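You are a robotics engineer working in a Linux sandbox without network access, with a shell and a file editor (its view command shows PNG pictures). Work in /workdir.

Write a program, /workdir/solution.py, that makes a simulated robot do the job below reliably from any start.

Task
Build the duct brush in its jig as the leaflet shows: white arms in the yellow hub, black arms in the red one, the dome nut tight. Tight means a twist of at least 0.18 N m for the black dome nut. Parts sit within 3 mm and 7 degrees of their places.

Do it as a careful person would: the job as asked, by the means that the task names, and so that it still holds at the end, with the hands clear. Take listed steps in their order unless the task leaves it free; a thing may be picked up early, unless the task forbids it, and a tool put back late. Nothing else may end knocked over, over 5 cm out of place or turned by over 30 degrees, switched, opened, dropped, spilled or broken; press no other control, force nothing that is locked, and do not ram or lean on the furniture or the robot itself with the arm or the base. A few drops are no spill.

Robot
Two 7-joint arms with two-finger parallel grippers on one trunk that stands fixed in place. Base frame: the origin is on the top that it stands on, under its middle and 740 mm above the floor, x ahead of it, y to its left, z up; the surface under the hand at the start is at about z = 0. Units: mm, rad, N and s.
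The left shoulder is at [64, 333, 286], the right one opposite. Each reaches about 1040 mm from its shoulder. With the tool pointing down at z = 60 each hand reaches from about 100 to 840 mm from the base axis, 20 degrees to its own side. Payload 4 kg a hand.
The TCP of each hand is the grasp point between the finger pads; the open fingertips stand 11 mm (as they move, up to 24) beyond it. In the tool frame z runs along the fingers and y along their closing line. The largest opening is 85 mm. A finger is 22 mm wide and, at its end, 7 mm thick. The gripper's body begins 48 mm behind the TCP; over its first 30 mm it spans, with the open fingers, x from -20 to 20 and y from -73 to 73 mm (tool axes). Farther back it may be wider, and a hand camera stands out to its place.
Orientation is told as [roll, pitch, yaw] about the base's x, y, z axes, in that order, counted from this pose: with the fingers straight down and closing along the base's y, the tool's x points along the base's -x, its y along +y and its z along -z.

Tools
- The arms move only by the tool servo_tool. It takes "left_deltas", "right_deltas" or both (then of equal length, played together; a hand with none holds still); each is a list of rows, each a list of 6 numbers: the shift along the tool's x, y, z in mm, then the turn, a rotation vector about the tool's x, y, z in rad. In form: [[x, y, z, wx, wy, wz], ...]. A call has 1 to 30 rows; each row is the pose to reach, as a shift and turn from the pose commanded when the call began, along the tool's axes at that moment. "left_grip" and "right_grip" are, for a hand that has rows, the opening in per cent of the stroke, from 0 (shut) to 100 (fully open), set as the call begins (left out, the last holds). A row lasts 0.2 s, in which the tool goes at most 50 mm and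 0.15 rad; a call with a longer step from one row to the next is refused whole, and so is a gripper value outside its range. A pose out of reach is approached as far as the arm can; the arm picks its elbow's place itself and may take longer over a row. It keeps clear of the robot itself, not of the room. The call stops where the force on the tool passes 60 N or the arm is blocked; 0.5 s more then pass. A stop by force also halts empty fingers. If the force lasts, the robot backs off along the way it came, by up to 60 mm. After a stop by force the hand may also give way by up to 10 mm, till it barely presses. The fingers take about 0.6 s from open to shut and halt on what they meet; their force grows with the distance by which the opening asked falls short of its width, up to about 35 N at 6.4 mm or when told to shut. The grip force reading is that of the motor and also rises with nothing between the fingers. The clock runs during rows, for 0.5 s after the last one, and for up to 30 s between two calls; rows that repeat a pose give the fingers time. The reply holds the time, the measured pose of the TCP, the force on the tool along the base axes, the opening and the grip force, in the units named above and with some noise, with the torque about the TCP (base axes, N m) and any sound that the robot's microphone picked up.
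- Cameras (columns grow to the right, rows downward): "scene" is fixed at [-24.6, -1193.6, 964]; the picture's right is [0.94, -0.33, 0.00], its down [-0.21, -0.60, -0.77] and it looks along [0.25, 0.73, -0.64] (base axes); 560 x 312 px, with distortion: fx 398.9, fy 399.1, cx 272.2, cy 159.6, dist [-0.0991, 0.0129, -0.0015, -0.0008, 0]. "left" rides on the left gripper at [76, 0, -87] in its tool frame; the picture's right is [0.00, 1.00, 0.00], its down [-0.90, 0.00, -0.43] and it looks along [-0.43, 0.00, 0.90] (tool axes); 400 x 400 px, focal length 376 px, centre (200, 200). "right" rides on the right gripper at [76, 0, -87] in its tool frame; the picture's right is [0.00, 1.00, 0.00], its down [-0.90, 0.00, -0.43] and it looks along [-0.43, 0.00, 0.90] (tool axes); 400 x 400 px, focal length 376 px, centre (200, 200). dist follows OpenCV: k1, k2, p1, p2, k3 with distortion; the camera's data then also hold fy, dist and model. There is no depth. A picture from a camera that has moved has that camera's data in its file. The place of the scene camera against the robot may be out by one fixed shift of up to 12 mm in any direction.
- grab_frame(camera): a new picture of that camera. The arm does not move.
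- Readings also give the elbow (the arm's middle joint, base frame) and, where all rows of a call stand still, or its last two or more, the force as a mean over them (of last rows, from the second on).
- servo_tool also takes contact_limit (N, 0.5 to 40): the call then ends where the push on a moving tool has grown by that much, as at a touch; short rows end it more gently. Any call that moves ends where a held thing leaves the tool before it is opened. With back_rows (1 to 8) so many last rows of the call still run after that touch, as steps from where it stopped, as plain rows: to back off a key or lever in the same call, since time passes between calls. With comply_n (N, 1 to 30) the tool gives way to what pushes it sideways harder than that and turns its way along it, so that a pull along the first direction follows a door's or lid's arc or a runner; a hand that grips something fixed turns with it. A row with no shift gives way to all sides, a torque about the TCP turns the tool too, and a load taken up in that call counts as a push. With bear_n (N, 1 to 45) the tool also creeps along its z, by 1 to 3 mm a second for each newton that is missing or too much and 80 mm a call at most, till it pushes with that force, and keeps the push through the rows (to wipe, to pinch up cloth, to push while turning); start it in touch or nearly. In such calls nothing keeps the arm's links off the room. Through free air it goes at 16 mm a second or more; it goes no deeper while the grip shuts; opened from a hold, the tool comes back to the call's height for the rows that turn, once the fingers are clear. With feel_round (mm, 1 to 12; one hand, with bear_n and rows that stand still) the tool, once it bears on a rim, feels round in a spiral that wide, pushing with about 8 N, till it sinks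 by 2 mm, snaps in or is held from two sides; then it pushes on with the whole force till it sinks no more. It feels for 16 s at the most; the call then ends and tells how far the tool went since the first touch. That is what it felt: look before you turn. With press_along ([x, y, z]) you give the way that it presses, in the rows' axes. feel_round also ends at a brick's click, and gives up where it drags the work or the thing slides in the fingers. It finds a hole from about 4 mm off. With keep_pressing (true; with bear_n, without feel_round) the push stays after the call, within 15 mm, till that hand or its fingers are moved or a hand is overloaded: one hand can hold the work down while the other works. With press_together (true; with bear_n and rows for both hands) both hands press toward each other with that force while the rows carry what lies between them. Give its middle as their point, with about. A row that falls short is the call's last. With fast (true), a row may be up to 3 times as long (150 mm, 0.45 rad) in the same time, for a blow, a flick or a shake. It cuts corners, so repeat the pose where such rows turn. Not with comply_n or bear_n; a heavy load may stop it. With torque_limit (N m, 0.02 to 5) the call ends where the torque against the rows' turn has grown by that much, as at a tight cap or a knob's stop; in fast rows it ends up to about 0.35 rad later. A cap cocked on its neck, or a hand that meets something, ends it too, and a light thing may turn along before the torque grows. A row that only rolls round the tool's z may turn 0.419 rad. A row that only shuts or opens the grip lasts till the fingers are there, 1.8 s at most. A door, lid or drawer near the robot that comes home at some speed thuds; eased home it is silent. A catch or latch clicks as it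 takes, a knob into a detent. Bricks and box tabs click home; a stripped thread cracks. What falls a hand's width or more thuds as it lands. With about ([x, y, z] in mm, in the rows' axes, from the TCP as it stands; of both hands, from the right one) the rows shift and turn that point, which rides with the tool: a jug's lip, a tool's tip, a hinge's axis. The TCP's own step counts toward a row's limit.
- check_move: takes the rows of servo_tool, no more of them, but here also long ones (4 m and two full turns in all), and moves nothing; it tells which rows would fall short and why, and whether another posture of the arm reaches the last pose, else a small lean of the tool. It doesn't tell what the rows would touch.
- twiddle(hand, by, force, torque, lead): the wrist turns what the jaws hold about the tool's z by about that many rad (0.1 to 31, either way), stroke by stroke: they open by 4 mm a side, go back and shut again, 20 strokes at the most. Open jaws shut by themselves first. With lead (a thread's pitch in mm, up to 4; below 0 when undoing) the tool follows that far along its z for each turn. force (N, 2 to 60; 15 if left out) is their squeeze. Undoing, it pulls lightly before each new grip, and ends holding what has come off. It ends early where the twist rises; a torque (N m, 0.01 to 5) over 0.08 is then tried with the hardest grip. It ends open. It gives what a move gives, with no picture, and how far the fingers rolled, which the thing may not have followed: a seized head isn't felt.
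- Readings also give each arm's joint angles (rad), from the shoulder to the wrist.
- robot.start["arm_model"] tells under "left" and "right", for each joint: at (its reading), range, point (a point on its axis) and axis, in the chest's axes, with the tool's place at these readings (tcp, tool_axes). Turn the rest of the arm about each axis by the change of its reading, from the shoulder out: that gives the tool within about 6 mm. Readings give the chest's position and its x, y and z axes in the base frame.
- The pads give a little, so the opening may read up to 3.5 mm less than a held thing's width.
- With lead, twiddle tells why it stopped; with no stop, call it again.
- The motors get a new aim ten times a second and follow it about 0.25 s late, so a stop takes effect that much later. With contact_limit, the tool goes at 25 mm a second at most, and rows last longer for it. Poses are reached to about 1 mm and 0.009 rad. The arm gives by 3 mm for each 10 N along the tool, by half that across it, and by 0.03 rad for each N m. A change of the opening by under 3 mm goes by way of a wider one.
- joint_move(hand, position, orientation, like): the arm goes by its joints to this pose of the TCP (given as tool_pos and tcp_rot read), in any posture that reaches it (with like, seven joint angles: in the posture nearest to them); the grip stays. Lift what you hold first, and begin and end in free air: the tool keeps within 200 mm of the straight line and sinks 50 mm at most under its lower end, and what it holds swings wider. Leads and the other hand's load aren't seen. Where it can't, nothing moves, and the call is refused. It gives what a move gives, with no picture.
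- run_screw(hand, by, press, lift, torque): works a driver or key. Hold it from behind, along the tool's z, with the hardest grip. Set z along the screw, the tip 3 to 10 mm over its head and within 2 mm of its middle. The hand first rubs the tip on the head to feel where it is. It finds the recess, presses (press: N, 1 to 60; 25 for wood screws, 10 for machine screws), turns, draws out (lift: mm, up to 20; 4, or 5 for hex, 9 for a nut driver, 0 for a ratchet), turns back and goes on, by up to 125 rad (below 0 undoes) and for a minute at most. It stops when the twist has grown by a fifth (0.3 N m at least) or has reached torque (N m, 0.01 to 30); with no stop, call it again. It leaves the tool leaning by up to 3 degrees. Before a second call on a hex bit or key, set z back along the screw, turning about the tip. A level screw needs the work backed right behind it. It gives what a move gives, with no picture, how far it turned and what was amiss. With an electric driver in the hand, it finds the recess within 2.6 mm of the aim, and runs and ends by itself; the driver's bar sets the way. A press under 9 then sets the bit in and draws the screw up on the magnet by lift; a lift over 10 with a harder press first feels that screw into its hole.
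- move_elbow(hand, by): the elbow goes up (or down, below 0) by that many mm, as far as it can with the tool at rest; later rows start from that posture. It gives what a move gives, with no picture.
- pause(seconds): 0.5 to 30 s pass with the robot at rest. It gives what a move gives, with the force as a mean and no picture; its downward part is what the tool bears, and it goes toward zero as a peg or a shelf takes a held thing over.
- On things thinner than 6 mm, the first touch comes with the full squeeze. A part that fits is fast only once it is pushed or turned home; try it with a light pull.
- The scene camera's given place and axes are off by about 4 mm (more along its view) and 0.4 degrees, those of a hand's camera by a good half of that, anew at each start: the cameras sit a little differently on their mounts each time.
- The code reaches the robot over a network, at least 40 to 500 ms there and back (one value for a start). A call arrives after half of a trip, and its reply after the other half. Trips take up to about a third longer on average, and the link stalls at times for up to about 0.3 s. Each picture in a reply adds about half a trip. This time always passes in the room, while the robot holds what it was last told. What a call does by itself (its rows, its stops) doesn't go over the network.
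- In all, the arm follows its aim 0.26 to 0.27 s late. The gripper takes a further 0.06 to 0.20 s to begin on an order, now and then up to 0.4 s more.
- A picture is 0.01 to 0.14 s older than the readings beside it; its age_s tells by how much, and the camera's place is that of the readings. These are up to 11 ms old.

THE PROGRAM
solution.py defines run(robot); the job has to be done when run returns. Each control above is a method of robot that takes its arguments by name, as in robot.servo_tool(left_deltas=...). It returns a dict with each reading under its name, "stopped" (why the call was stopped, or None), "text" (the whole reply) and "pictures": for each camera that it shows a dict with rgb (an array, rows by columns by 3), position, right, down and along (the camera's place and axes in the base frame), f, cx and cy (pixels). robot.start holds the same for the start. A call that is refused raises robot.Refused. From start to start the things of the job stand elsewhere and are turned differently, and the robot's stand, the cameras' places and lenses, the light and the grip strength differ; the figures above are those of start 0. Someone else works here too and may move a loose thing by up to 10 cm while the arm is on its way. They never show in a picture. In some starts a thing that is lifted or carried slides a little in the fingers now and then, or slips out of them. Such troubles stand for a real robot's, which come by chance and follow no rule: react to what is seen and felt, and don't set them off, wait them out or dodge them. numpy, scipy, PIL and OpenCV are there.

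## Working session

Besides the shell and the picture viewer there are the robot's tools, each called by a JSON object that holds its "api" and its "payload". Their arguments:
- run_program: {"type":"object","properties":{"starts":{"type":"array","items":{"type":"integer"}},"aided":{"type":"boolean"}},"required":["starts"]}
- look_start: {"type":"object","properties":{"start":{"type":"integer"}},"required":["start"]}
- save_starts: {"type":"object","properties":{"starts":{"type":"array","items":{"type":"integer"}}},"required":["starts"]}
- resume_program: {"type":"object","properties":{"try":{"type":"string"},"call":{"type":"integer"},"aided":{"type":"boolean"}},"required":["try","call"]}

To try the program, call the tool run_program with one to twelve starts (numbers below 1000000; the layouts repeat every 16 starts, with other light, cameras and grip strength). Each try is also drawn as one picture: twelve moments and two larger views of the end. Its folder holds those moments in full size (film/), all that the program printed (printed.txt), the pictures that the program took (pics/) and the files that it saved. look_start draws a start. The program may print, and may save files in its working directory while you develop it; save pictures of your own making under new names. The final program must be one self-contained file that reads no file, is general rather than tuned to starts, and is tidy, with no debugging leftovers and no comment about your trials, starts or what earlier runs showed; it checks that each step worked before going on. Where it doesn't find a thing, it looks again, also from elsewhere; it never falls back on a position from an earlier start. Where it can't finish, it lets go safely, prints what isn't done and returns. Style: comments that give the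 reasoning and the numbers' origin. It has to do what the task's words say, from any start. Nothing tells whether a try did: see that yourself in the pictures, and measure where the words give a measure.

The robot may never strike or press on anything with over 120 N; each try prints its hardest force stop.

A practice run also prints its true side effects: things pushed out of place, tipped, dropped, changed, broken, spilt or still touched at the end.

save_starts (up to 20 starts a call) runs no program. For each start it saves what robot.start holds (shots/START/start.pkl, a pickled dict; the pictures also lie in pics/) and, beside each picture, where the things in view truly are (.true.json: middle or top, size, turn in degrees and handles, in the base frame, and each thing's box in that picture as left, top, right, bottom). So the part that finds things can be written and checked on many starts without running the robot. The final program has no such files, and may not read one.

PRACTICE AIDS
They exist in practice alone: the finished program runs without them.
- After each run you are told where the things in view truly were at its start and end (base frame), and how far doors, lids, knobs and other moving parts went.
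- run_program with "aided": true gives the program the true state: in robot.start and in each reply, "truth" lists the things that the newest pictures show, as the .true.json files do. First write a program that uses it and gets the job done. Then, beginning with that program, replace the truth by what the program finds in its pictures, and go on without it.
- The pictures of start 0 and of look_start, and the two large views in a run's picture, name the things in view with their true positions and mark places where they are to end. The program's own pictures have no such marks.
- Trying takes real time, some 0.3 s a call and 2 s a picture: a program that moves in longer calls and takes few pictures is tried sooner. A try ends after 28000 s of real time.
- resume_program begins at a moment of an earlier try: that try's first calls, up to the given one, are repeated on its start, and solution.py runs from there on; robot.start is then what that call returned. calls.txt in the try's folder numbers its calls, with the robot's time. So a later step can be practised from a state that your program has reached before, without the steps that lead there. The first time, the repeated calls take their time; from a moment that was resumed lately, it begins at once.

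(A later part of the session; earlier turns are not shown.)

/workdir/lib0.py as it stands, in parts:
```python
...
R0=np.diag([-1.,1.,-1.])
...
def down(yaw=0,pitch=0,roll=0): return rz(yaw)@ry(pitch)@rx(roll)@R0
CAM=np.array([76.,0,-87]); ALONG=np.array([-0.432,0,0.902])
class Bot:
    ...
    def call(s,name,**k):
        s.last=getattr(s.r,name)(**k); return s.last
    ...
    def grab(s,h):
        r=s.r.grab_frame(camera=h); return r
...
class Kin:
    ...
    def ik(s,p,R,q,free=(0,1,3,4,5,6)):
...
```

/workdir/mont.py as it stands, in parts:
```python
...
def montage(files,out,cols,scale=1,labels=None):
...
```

```bash
cd /workdir; cat > ortho.py <<'E'
import numpy as np,cv2,pickle
def proj(c,P):
    d=P-np.array(c['position']); x=d@np.array(c['right']);y=d@np.array(c['down']);z=d@np.array(c['along'])
    z=np.where(z<1,np.nan,z);x=x/z;y=y/z
    if 'dist' in c:
        k1,k2,p1,p2,k3=c['dist'];r=x*x+y*y;g=1+k1*r+k2*r*r
        x,y=x*g+2*p1*x*y+p2*(r+2*x*x),y*g+p1*(r+2*y*y)+2*p2*x*y
    return np.stack([c['f']*x+c['cx'],c.get('fy',c['f'])*y+c['cy']],-1)
def ortho(c,z=0,y0=0,res=2,X=(-200,900),Y=(-800,800)):
    xs=np.arange(X[1],X[0],-res);ys=np.arange(Y[1],Y[0],-res)+y0
    P=np.stack([xs[:,None]+0*ys,ys+0*xs[:,None],np.full((len(xs),len(ys)),z)],-1).astype(float)
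    uv=np.nan_to_num(proj(c,P),nan=-9).astype(np.float32)
    im=cv2.remap(c['rgb'][:,:,::-1].copy(),uv[...,0]-.5,uv[...,1]-.5,cv2.INTER_LINEAR)
    for x in range(-200,901,100):
        r=int((X[1]-x)/res);cv2.line(im,(0,r),(10,r),(0,255,255));cv2.putText(im,str(x),(12,r+4),0,.35,(0,255,255))
    for y in range(-800,801,100):
        r=int((Y[1]-y)/res);cv2.line(im,(r,0),(r,10),(0,255,255));cv2.putText(im,str(y),(r-10,22),0,.35,(0,255,255))
    return im
Y0={0:-110,1:40,2:-60,3:-160,4:-160,5:140,6:40,7:-10,8:-60,9:40,10:40,11:-10,12:-160,13:-160,14:140,15:-160}
E
python3 - <<'E'
from ortho import *;from mont import *
L=[1,3,5,6,2,14]
montage([ortho(pickle.load(open(f'shots/{i}/start.pkl','rb'))['pictures']['scene'],0,Y0[i]) for i in L],'v/o.png',2,1,[str(i) for i in L])
E
```

```text
(no output)
```

View /workdir/v/o.png

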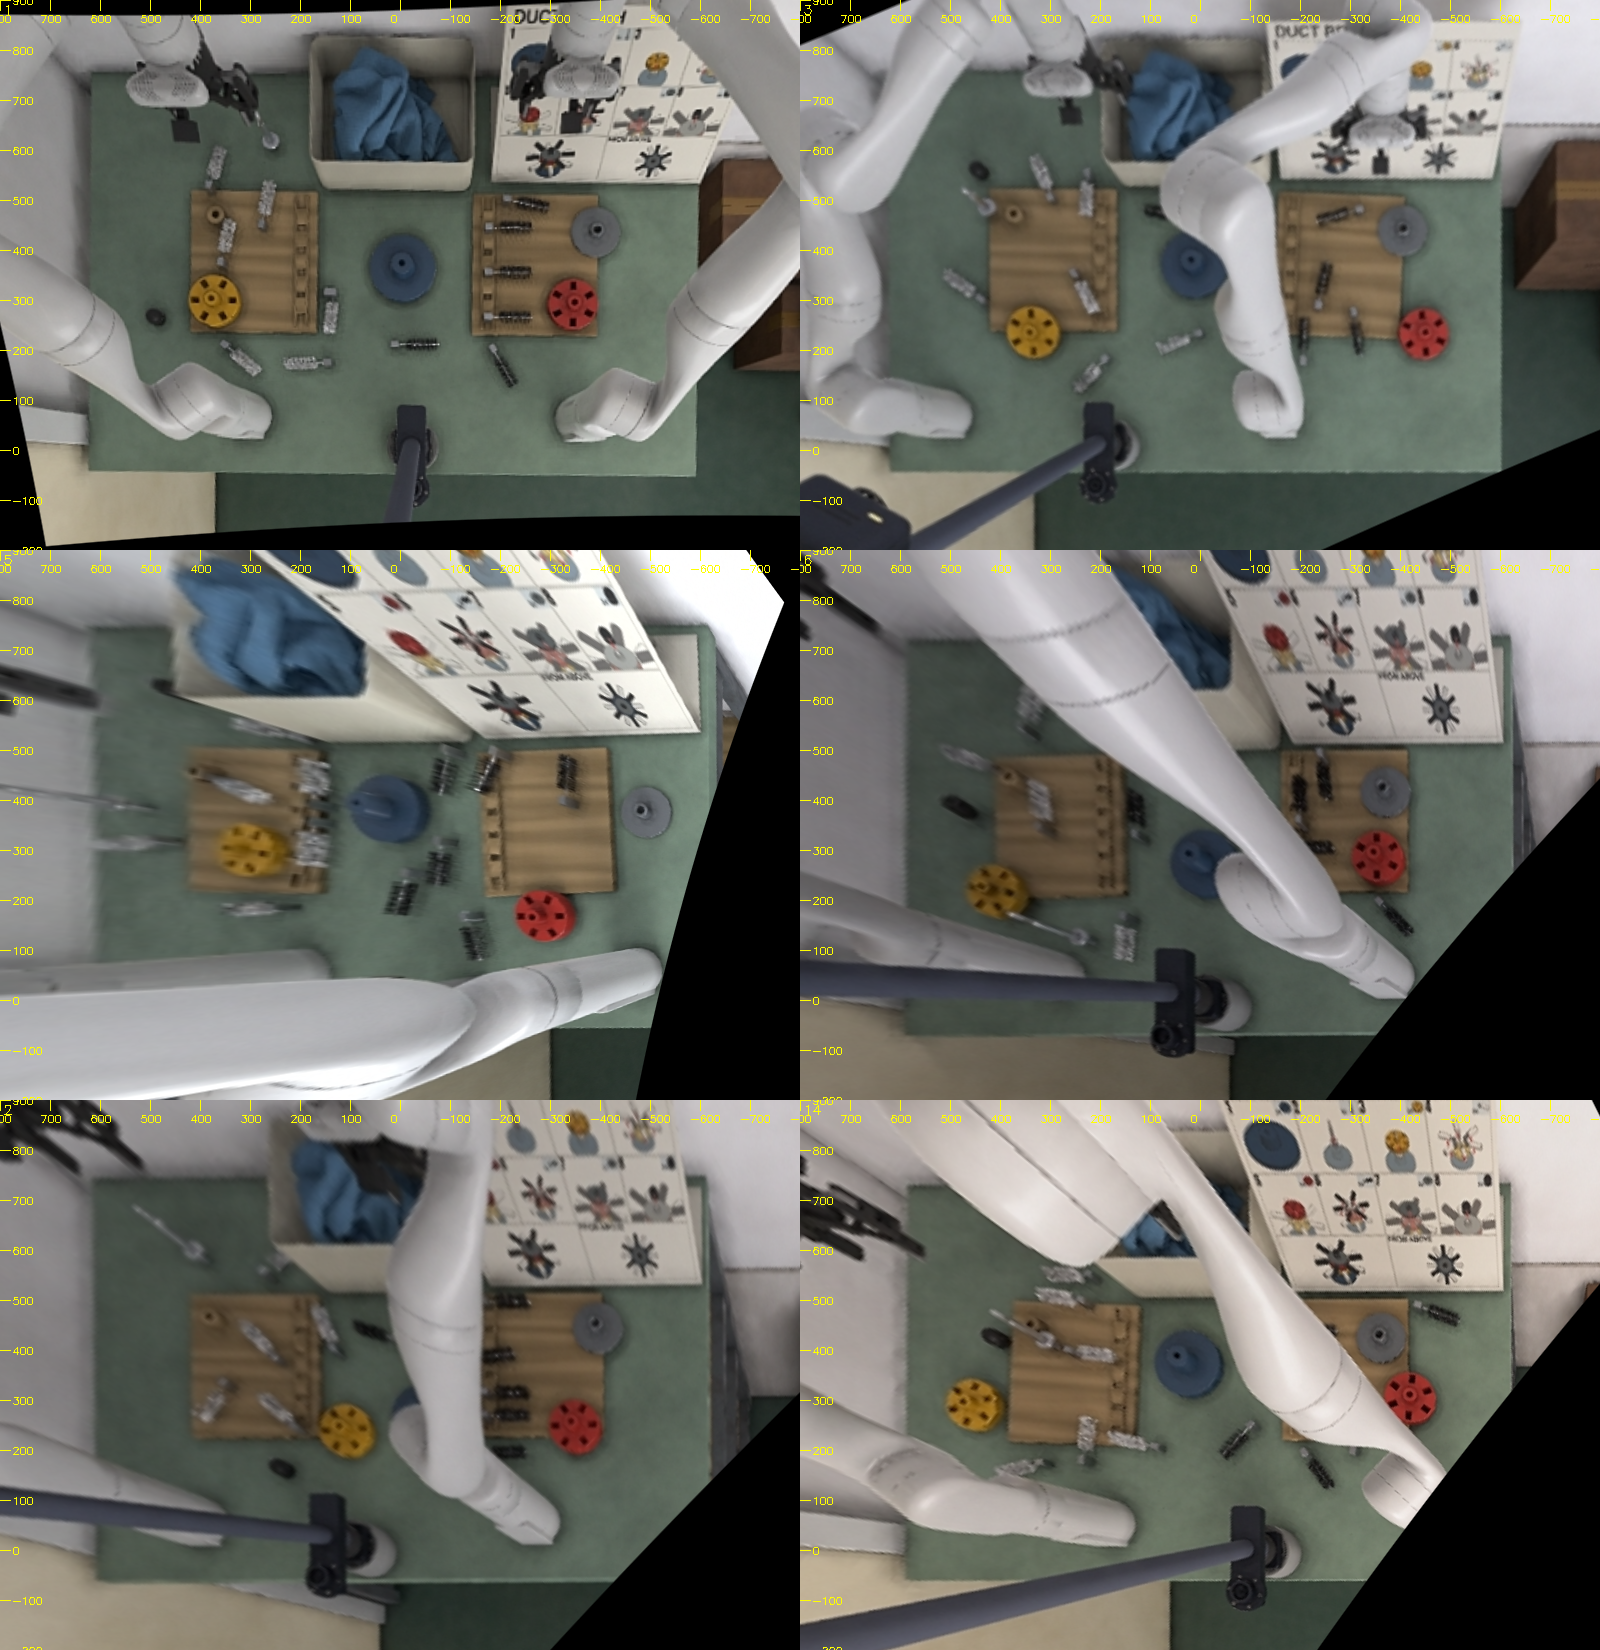

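```bash
cd /workdir; cat >> lib0.py <<'E'
TILT=np.arctan2(0.432,0.902)
def euler(R): return [float(a) for a in Rot.from_matrix(R@R0).as_euler('xyz')]
def seed(K,h,p,R):
    sg=1 if h=='left' else -1
    w=p-R[:,2]*309.5; az=np.arctan2(w[1]-330*sg,w[0]-60)
    best=None
    for j5 in (0,1.,-1.):
      for j7 in (0,2,-2):
        q,e=K.ik(p,R,[-az*sg,0.4,0,1.7,j5,1.0,j7])
        if e<1e-3 and np.all(q>K.lim[:,0]) and np.all(q<K.lim[:,1]):
            if best is None or abs(q[4])<abs(best[4])-1e-3: best=q
    return best
def jm(b,K,h,p,R):
    q=seed(K[h],h,np.array(p,float),R)
    if q is None: print('no ik',h,p); return None
    try: return b.call('joint_move',hand=h,position=[float(x) for x in p],orientation=euler(R),like=[float(x) for x in q])
    except b.r.Refused as e: print('refused',h,p,str(e)[:200])
E
cat > solution.py <<'E'
import sys,time; sys.path.insert(0,'/workdir')
from lib0 import *
np.set_printoptions(precision=2,suppress=True,linewidth=200)
def run(robot):
    t0=time.time()
    b=Bot(robot); K={h:Kin(robot.start,h) for h in ('left','right')}
    st=robot.start
    from ortho import Y0
    for i in range(16):
        s=pickle.load(open(f'/workdir/shots/{i}/start.pkl','rb'))
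        if np.allclose(s['left_tool_pos'],st['left_tool_pos'],atol=4) and np.allclose(s['right_tool_pos'],st['right_tool_pos'],atol=4): y0=Y0[i];lay=i
    S=[];T={}
    def shot(h,c):
        sg=1 if h=='left' else -1
        az=np.arctan2(c[1]-330*sg,c[0]-60)
        R=down(az+np.pi,TILT)
        p=np.array(c,float)-R@CAM
        if jm(b,K,h,p,R) is None:return
        g=b.grab(h); S.append((h,g['pictures'][h],{k:v for k,v in b.last.items() if k not in('truth','text','pictures')}))
        for t in g.get('truth',[]): T[(t['name'],tuple(t['centre']))]=t
    jm(b,K,'right',[330,-420,330],down(np.pi-0.3))
    for c in ([270,135],[500,135],[500,400],[290,400]): shot('left',[c[0],c[1]+y0,480])
    for c in ([270,-135],[500,-135],[500,-400],[290,-400]): shot('right',[c[0],c[1]+y0,480])
    pickle.dump((lay,S,list(T.values())),open('survey.pkl','wb'))
    print(lay,len(T),time.time()-t0)
E
```

```text
(no output)
```

{"api": "run_program", "payload": {"starts": [0,1,2,3,4,5,6,7], "aided": true}}

```text
start 0: the program ran to its end; ended at 32 s after 17 calls; force stops 0; side effects: none; picture: runs/006_start0/film.png
truly, at the start (base frame, mm): round jig middle [253.0, -107.0, 21.0], turned -106.0 degrees; hexagon arbor middle [388.0, 143.0, 67.0], turned -100.0 degrees; white brush arm middle [278.0, 127.0, 24.0], turned -67.0 degrees; white brush arm middle [416.0, -54.0, 15.0], turned -102.0 degrees; white brush arm middle [242.0, 16.0, 16.0], turned -177.0 degrees; white brush arm middle [526.0, 212.0, 15.0], turned 64.0 degrees; white brush arm middle [467.0, 114.0, 18.0], turned -160.0 degrees; red hub middle [154.0, -474.0, 20.0], turned 46.0 degrees; black brush arm middle [327.0, -232.0, 15.0], turned -18.0 degrees; black brush arm middle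 [250.0, -335.0, 24.0], turned -90.0 degrees; black brush arm middle [323.0, -342.0, 24.0], turned 94.0 degrees; black brush arm middle [167.0, -342.0, 24.0], turned 114.0 degrees; black brush arm middle [382.0, -335.0, 24.0], turned -90.0 degrees; black brush arm middle [426.0, -335.0, 24.0], turned -90.0 degrees; grey cover disc middle [394.0, -499.0, 18.0], turned -122.0 degrees; black dome nut middle [343.0, 294.0, 26.0], turned -82.0 degrees
truly, at the end (base frame, mm): round jig middle [253.0, -107.0, 21.0], turned -106.0 degrees; hexagon arbor middle [388.0, 143.0, 67.0], turned -100.0 degrees; yellow hub middle [219.0, 266.0, 23.0], turned -138.0 degrees; white brush arm middle [278.0, 127.0, 24.0], turned -67.0 degrees; white brush arm middle [242.0, 16.0, 16.0], turned -177.0 degrees; white brush arm middle [526.0, 212.0, 15.0], turned 64.0 degrees; white brush arm middle [467.0, 114.0, 18.0], turned -160.0 degrees; red hub middle [154.0, -474.0, 20.0], turned 46.0 degrees; black brush arm middle [327.0, -232.0, 15.0], turned -18.0 degrees; black brush arm middle [250.0, -335.0, 24.0], turned -90.0 degrees; black brush arm middle [323.0, -342.0, 24.0], turned 94.0 degrees; black brush arm middle [167.0, -342.0, 24.0], turned 114.0 degrees; black brush arm middle [382.0, -335.0, 24.0], turned -90.0 degrees; black brush arm middle [426.0, -335.0, 24.0], turned -90.0 degrees; grey cover disc middle [394.0, -499.0, 18.0], turned -122.0 degrees; black dome nut middle [343.0, 294.0, 26.0], turned -82.0 degrees
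0 18 41.25694823265076

start 1: the program ran to its end; ended at 38 s after 17 calls; force stops 0; side effects: none; picture: runs/006_start1/film.png
truly, at the start (base frame, mm): round jig middle [355.0, 24.0, 21.0], turned -60.0 degrees; hexagon arbor middle [596.0, 284.0, 58.0], turned 51.0 degrees; yellow hub middle [284.0, 393.0, 23.0], turned -90.0 degrees; white brush arm middle [471.0, 291.0, 24.0], turned -11.0 degrees; white brush arm middle [173.0, 341.0, 15.0], turned -130.0 degrees; white brush arm middle [164.0, 210.0, 15.0], turned 92.0 degrees; white brush arm middle [544.0, 394.0, 17.0], turned -11.0 degrees; white brush arm middle [396.0, 370.0, 24.0], turned -12.0 degrees; white brush arm middle [266.0, 166.0, 16.0], turned 177.0 degrees; red hub middle [284.0, -313.0, 23.0], turned -90.0 degrees; black brush arm middle [256.0, -185.0, 24.0], turned -90.0 degrees; black brush arm middle [203.0, -2.0, 15.0], turned -89.0 degrees; black brush arm middle [344.0, -185.0, 24.0], turned -90.0 degrees; black brush arm middle [161.0, -176.0, 15.0], turned -150.0 degrees; black brush arm middle [432.0, -185.0, 24.0], turned -90.0 degrees; black brush arm middle [479.0, -219.0, 24.0], turned -101.0 degrees
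truly, at the end (base frame, mm): round jig middle [355.0, 24.0, 21.0], turned -60.0 degrees; hexagon arbor middle [596.0, 284.0, 58.0], turned 51.0 degrees; yellow hub middle [284.0, 393.0, 23.0], turned -90.0 degrees; white brush arm middle [471.0, 291.0, 24.0], turned -11.0 degrees; white brush arm middle [173.0, 341.0, 15.0], turned -130.0 degrees; white brush arm middle [164.0, 210.0, 15.0], turned 92.0 degrees; white brush arm middle [544.0, 394.0, 17.0], turned -11.0 degrees; white brush arm middle [396.0, 370.0, 24.0], turned -12.0 degrees; white brush arm middle [266.0, 166.0, 16.0], turned 177.0 degrees; red hub middle [284.0, -313.0, 23.0], turned -90.0 degrees; black brush arm middle [256.0, -185.0, 24.0], turned -90.0 degrees; black brush arm middle [203.0, -2.0, 15.0], turned -89.0 degrees; black brush arm middle [344.0, -185.0, 24.0], turned -90.0 degrees; black brush arm middle [161.0, -176.0, 15.0], turned -150.0 degrees; black brush arm middle [432.0, -185.0, 24.0], turned -90.0 degrees; black brush arm middle [479.0, -219.0, 24.0], turned -101.0 degrees
1 16 51.91092109680176

start 2: the program ran to its end; ended at 35 s after 17 calls; force stops 0; side effects: none; picture: runs/006_start2/film.png
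truly, at the start (base frame, mm): round jig middle [261.0, -118.0, 21.0], turned 98.0 degrees; hexagon arbor middle [579.0, 320.0, 58.0], turned -56.0 degrees; yellow hub middle [236.0, 38.0, 14.0], turned 94.0 degrees; white brush arm middle [263.0, 153.0, 24.0], turned 46.0 degrees; white brush arm middle [288.0, 283.0, 24.0], turned 145.0 degrees; white brush arm middle [441.0, -149.0, 15.0], turned 105.0 degrees; white brush arm middle [429.0, 70.0, 15.0], turned 22.0 degrees; white brush arm middle [401.0, 190.0, 24.0], turned 42.0 degrees; white brush arm middle [569.0, 160.0, 15.0], turned -49.0 degrees; red hub middle [238.0, -415.0, 23.0], turned -178.0 degrees; black brush arm middle [256.0, -285.0, 24.0], turned -90.0 degrees; black brush arm middle [300.0, -285.0, 24.0], turned -90.0 degrees; black brush arm middle [188.0, -272.0, 15.0], turned -88.0 degrees; black brush arm middle [370.0, -256.0, 24.0], turned -82.0 degrees; black brush arm middle [422.0, -29.0, 15.0], turned 72.0 degrees; black brush arm middle [476.0, -285.0, 24.0], turned -90.0 degrees
truly, at the end (base frame, mm): round jig middle [261.0, -118.0, 21.0], turned 98.0 degrees; yellow hub middle [236.0, 38.0, 14.0], turned 94.0 degrees; white brush arm middle [263.0, 153.0, 24.0], turned 46.0 degrees; white brush arm middle [288.0, 283.0, 24.0], turned 145.0 degrees; white brush arm middle [441.0, -149.0, 15.0], turned 105.0 degrees; white brush arm middle [429.0, 70.0, 15.0], turned 22.0 degrees; white brush arm middle [401.0, 190.0, 24.0], turned 42.0 degrees; white brush arm middle [569.0, 160.0, 15.0], turned -49.0 degrees; red hub middle [238.0, -415.0, 23.0], turned -178.0 degrees; black brush arm middle [256.0, -285.0, 24.0], turned -90.0 degrees; black brush arm middle [300.0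, -285.0, 24.0], turned -90.0 degrees; black brush arm middle [188.0, -272.0, 15.0], turned -88.0 degrees; black brush arm middle [370.0, -256.0, 24.0], turned -82.0 degrees; black brush arm middle [422.0, -29.0, 15.0], turned 72.0 degrees; black brush arm middle [476.0, -285.0, 24.0], turned -90.0 degrees; grey cover disc middle [435.0, -458.0, 18.0], turned 149.0 degrees
2 17 47.192068099975586

start 3: the program ran to its end; ended at 36 s after 17 calls; force stops 0; side effects: none; picture: runs/006_start3/film.png
truly, at the start (base frame, mm): round jig middle [356.0, -160.0, 21.0], turned -90.0 degrees; hexagon arbor middle [460.0, 238.0, 67.0], turned 71.0 degrees; yellow hub middle [219.0, 155.0, 22.0], turned 179.0 degrees; white brush arm middle [139.0, 41.0, 15.0], turned 136.0 degrees; white brush arm middle [204.0, -133.0, 15.0], turned 112.0 degrees; white brush arm middle [299.0, 52.0, 24.0], turned -152.0 degrees; white brush arm middle [309.0, 289.0, 15.0], turned 54.0 degrees; white brush arm middle [492.0, 48.0, 20.0], turned 179.0 degrees; white brush arm middle [519.0, 131.0, 24.0], turned 22.0 degrees; red hub middle [218.0, -614.0, 19.0], turned -24.0 degrees; black brush arm middle [204.0, -378.0, 17.0], turned -4.0 degrees; black brush arm middle [311.0, -415.0, 24.0], turned -13.0 degrees; black brush arm middle [219.0, -482.0, 24.0], turned -170.0 degrees; black brush arm middle [448.0, -448.0, 24.0], turned 105.0 degrees; black brush arm middle [454.0, -109.0, 15.0], turned 80.0 degrees; grey cover disc middle [423.0, -572.0, 18.0], turned 129.0 degrees
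truly, at the end (base frame, mm): round jig middle [356.0, -160.0, 21.0], turned -90.0 degrees; hexagon arbor middle [460.0, 238.0, 67.0], turned 71.0 degrees; yellow hub middle [219.0, 155.0, 22.0], turned 179.0 degrees; white brush arm middle [139.0, 41.0, 15.0], turned 136.0 degrees; white brush arm middle [204.0, -133.0, 15.0], turned 112.0 degrees; white brush arm middle [299.0, 52.0, 24.0], turned -152.0 degrees; white brush arm middle [309.0, 289.0, 15.0], turned 54.0 degrees; white brush arm middle [492.0, 48.0, 20.0], turned 179.0 degrees; white brush arm middle [519.0, 131.0, 24.0], turned 22.0 degrees; red hub middle [218.0, -614.0, 19.0], turned -24.0 degrees; black brush arm middle [204.0, -378.0, 17.0], turned -4.0 degrees; black brush arm middle [311.0, -415.0, 24.0], turned -13.0 degrees; black brush arm middle [219.0, -482.0, 24.0], turned -170.0 degrees; black brush arm middle [394.0, -279.0, 15.0], turned 12.0 degrees; black brush arm middle [448.0, -448.0, 24.0], turned 105.0 degrees; black brush arm middle [454.0, -109.0, 15.0], turned 80.0 degrees
3 17 50.490299224853516

start 4: the program ran to its end; ended at 36 s after 17 calls; force stops 0; side effects: none; picture: runs/006_start4/film.png
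truly, at the start (base frame, mm): round jig middle [396.0, -178.0, 21.0], turned -88.0 degrees; hexagon arbor middle [538.0, 317.0, 11.0], turned 153.0 degrees; yellow hub middle [312.0, 110.0, 23.0], turned -175.0 degrees; white brush arm middle [344.0, 318.0, 15.0], turned 126.0 degrees; white brush arm middle [188.0, 93.0, 17.0], turned -180.0 degrees; white brush arm middle [127.0, 12.0, 15.0], turned -160.0 degrees; white brush arm middle [411.0, 145.0, 24.0], turned 94.0 degrees; white brush arm middle [566.0, 127.0, 16.0], turned -15.0 degrees; white brush arm middle [218.0, -56.0, 15.0], turned -82.0 degrees; red hub middle [303.0, -559.0, 23.0], turned -72.0 degrees; black brush arm middle [300.0, -385.0, 24.0], turned -90.0 degrees; black brush arm middle [344.0, -385.0, 24.0], turned -90.0 degrees; black brush arm middle [187.0, -398.0, 15.0], turned -120.0 degrees; black brush arm middle [334.0, -286.0, 15.0], turned 15.0 degrees; black brush arm middle [442.0, -328.0, 24.0], turned 76.0 degrees; grey cover disc middle [426.0, -513.0, 18.0], turned -90.0 degrees
truly, at the end (base frame, mm): round jig middle [396.0, -178.0, 21.0], turned -88.0 degrees; hexagon arbor middle [538.0, 317.0, 11.0], turned 153.0 degrees; yellow hub middle [312.0, 110.0, 23.0], turned -175.0 degrees; white brush arm middle [344.0, 318.0, 15.0], turned 126.0 degrees; white brush arm middle [188.0, 93.0, 17.0], turned -180.0 degrees; white brush arm middle [127.0, 12.0, 15.0], turned -160.0 degrees; white brush arm middle [411.0, 145.0, 24.0], turned 94.0 degrees; white brush arm middle [566.0, 127.0, 16.0], turned -15.0 degrees; white brush arm middle [218.0, -56.0, 15.0], turned -82.0 degrees; red hub middle [303.0, -559.0, 23.0], turned -72.0 degrees; black brush arm middle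 [235.0, -201.0, 15.0], turned 48.0 degrees; black brush arm middle [300.0, -385.0, 24.0], turned -90.0 degrees; black brush arm middle [344.0, -385.0, 24.0], turned -90.0 degrees; black brush arm middle [187.0, -398.0, 15.0], turned -120.0 degrees; black brush arm middle [334.0, -286.0, 15.0], turned 15.0 degrees; black brush arm middle [442.0, -328.0, 24.0], turned 76.0 degrees
4 18 44.27356433868408

start 5: the program ran to its end; ended at 34 s after 17 calls; force stops 0; side effects: none; picture: runs/006_start5/film.png
truly, at the start (base frame, mm): round jig middle [379.0, 144.0, 21.0], turned 94.0 degrees; hexagon arbor middle [386.0, 630.0, 58.0], turned 96.0 degrees; yellow hub middle [298.0, 392.0, 23.0], turned 18.0 degrees; white brush arm middle [312.0, 276.0, 15.0], turned 175.0 degrees; white brush arm middle [313.0, 617.0, 15.0], turned 98.0 degrees; white brush arm middle [413.0, 397.0, 24.0], turned -115.0 degrees; white brush arm middle [187.0, 388.0, 15.0], turned 92.0 degrees; white brush arm middle [424.0, 271.0, 15.0], turned 2.0 degrees; white brush arm middle [528.0, 350.0, 16.0], turned 89.0 degrees; red hub middle [170.0, -161.0, 19.0], turned 120.0 degrees; black brush arm middle [217.0, 105.0, 15.0], turned 161.0 degrees; black brush arm middle [274.0, 35.0, 15.0], turned 174.0 degrees; black brush arm middle [426.0, -221.0, 24.0], turned -4.0 degrees; black brush arm middle [131.0, -28.0, 15.0], turned -164.0 degrees; black brush arm middle [444.0, -72.0, 24.0], turned 153.0 degrees; black brush arm middle [449.0, 22.0, 15.0], turned 169.0 degrees
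truly, at the end (base frame, mm): round jig middle [379.0, 144.0, 21.0], turned 94.0 degrees; hexagon arbor middle [386.0, 630.0, 58.0], turned 96.0 degrees; yellow hub middle [298.0, 392.0, 23.0], turned 18.0 degrees; white brush arm middle [312.0, 276.0, 15.0], turned 175.0 degrees; white brush arm middle [313.0, 617.0, 15.0], turned 98.0 degrees; white brush arm middle [413.0, 397.0, 24.0], turned -115.0 degrees; white brush arm middle [187.0, 388.0, 15.0], turned 92.0 degrees; white brush arm middle [424.0, 271.0, 15.0], turned 2.0 degrees; white brush arm middle [528.0, 350.0, 16.0], turned 89.0 degrees; red hub middle [170.0, -161.0, 19.0], turned 120.0 degrees; black brush arm middle [217.0, 105.0, 15.0], turned 161.0 degrees; black brush arm middle [274.0, 35.0, 15.0], turned 174.0 degrees; black brush arm middle [426.0, -221.0, 24.0], turned -4.0 degrees; black brush arm middle [131.0, -28.0, 15.0], turned -164.0 degrees; black brush arm middle [444.0, -72.0, 24.0], turned 153.0 degrees; black brush arm middle [449.0, 22.0, 15.0], turned 169.0 degrees
5 16 50.18257474899292

start 6: the program ran to its end; ended at 40 s after 17 calls; force stops 0; side effects: none; picture: runs/006_start6/film.png
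truly, at the start (base frame, mm): round jig middle [280.0, 34.0, 21.0], turned 130.0 degrees; hexagon arbor middle [130.0, 264.0, 58.0], turned 44.0 degrees; yellow hub middle [223.0, 435.0, 23.0], turned 20.0 degrees; white brush arm middle [381.0, 338.0, 24.0], turned 5.0 degrees; white brush arm middle [132.0, 184.0, 15.0], turned 177.0 degrees; white brush arm middle [443.0, 46.0, 15.0], turned -25.0 degrees; white brush arm middle [577.0, 269.0, 15.0], turned 72.0 degrees; white brush arm middle [584.0, 373.0, 15.0], turned -16.0 degrees; white brush arm middle [476.0, 474.0, 24.0], turned 73.0 degrees; red hub middle [284.0, -313.0, 23.0], turned -90.0 degrees; black brush arm middle [300.0, -185.0, 24.0], turned -90.0 degrees; black brush arm middle [392.0, -166.0, 24.0], turned 0.0 degrees; black brush arm middle [373.0, 162.0, 15.0], turned 3.0 degrees; black brush arm middle [169.0, -344.0, 15.0], turned -137.0 degrees; black brush arm middle [441.0, -212.0, 24.0], turned -174.0 degrees; grey cover disc middle [419.0, -324.0, 18.0], turned 111.0 degrees
truly, at the end (base frame, mm): round jig middle [280.0, 34.0, 21.0], turned 130.0 degrees; hexagon arbor middle [130.0, 264.0, 58.0], turned 44.0 degrees; yellow hub middle [223.0, 435.0, 23.0], turned 20.0 degrees; white brush arm middle [381.0, 338.0, 24.0], turned 5.0 degrees; white brush arm middle [132.0, 184.0, 15.0], turned 177.0 degrees; white brush arm middle [443.0, 46.0, 15.0], turned -25.0 degrees; white brush arm middle [577.0, 269.0, 15.0], turned 72.0 degrees; white brush arm middle [584.0, 373.0, 15.0], turned -16.0 degrees; white brush arm middle [476.0, 474.0, 24.0], turned 73.0 degrees; red hub middle [284.0, -313.0, 23.0], turned -90.0 degrees; black brush arm middle [211.0, -150.0,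 24.0], turned 122.0 degrees; black brush arm middle [300.0, -185.0, 24.0], turned -90.0 degrees; black brush arm middle [392.0, -166.0, 24.0], turned 0.0 degrees; black brush arm middle [373.0, 162.0, 15.0], turned 3.0 degrees; black brush arm middle [169.0, -344.0, 15.0], turned -137.0 degrees; black brush arm middle [441.0, -212.0, 24.0], turned -174.0 degrees
6 18 52.73740339279175

start 7: the program ran to its end; ended at 34 s after 17 calls; force stops 0; side effects: none; picture: runs/006_start7/film.png
truly, at the start (base frame, mm): round jig middle [407.0, 24.0, 21.0], turned 140.0 degrees; hexagon arbor middle [428.0, 155.0, 67.0], turned -133.0 degrees; yellow hub middle [318.0, 419.0, 20.0], turned -27.0 degrees; white brush arm middle [180.0, 347.0, 15.0], turned 129.0 degrees; white brush arm middle [239.0, 115.0, 15.0], turned -159.0 degrees; white brush arm middle [315.0, 260.0, 24.0], turned -134.0 degrees; white brush arm middle [491.0, 433.0, 17.0], turned 80.0 degrees; white brush arm middle [156.0, 203.0, 15.0], turned 160.0 degrees; white brush arm middle [527.0, 246.0, 17.0], turned -177.0 degrees; red hub middle [198.0, -424.0, 20.0], turned -137.0 degrees; black brush arm middle [353.0, -222.0, 24.0], turned -7.0 degrees; black brush arm middle [227.0, -13.0, 15.0], turned -95.0 degrees; black brush arm middle [311.0, -142.0, 16.0], turned -24.0 degrees; black brush arm middle [202.0, -183.0, 16.0], turned -96.0 degrees; black brush arm middle [476.0, -235.0, 24.0], turned -90.0 degrees; grey cover disc middle [413.0, -417.0, 17.0], turned -71.0 degrees
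truly, at the end (base frame, mm): round jig middle [407.0, 24.0, 21.0], turned 140.0 degrees; yellow hub middle [318.0, 419.0, 20.0], turned -27.0 degrees; white brush arm middle [180.0, 347.0, 15.0], turned 129.0 degrees; white brush arm middle [239.0, 115.0, 15.0], turned -159.0 degrees; white brush arm middle [315.0, 260.0, 24.0], turned -134.0 degrees; white brush arm middle [491.0, 433.0, 17.0], turned 80.0 degrees; white brush arm middle [156.0, 203.0, 15.0], turned 160.0 degrees; white brush arm middle [527.0, 246.0, 17.0], turned -177.0 degrees; red hub middle [198.0, -424.0, 20.0], turned -137.0 degrees; black brush arm middle [353.0, -222.0, 24.0], turned -7.0 degrees; black brush arm middle [135.0, -208.0, 15.0], turned 168.0 degrees; black brush arm middle [227.0, -13.0, 15.0], turned -95.0 degrees; black brush arm middle [311.0, -142.0, 16.0], turned -24.0 degrees; black brush arm middle [202.0, -183.0, 16.0], turned -96.0 degrees; black brush arm middle [476.0, -235.0, 24.0], turned -90.0 degrees; grey cover disc middle [413.0, -417.0, 17.0], turned -71.0 degrees
7 17 43.59910726547241
```

```bash
cd /workdir; ls -l --time-style=full-iso runs/*/survey.pkl
```

```text
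-rw-r--r-- 1 agent agent 3853393 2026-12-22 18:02:15.439192274 +0000 runs/006_start0/survey.pkl
-rw-r--r-- 1 agent agent 3853062 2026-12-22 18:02:54.920729305 +0000 runs/006_start1/survey.pkl
-rw-r--r-- 1 agent agent 3853228 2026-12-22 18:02:49.512264056 +0000 runs/006_start2/survey.pkl
-rw-r--r-- 1 agent agent 3853868 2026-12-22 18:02:21.983578708 +0000 runs/006_start3/survey.pkl
-rw-r--r-- 1 agent agent 3854033 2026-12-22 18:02:48.168409083 +0000 runs/006_start4/survey.pkl
-rw-r--r-- 1 agent agent 3853062 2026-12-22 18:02:24.411191872 +0000 runs/006_start5/survey.pkl
-rw-r--r-- 1 agent agent 3853393 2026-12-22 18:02:26.518042448 +0000 runs/006_start6/survey.pkl
-rw-r--r-- 1 agent agent 3853228 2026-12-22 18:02:45.663190917 +0000 runs/006_start7/survey.pkl
```

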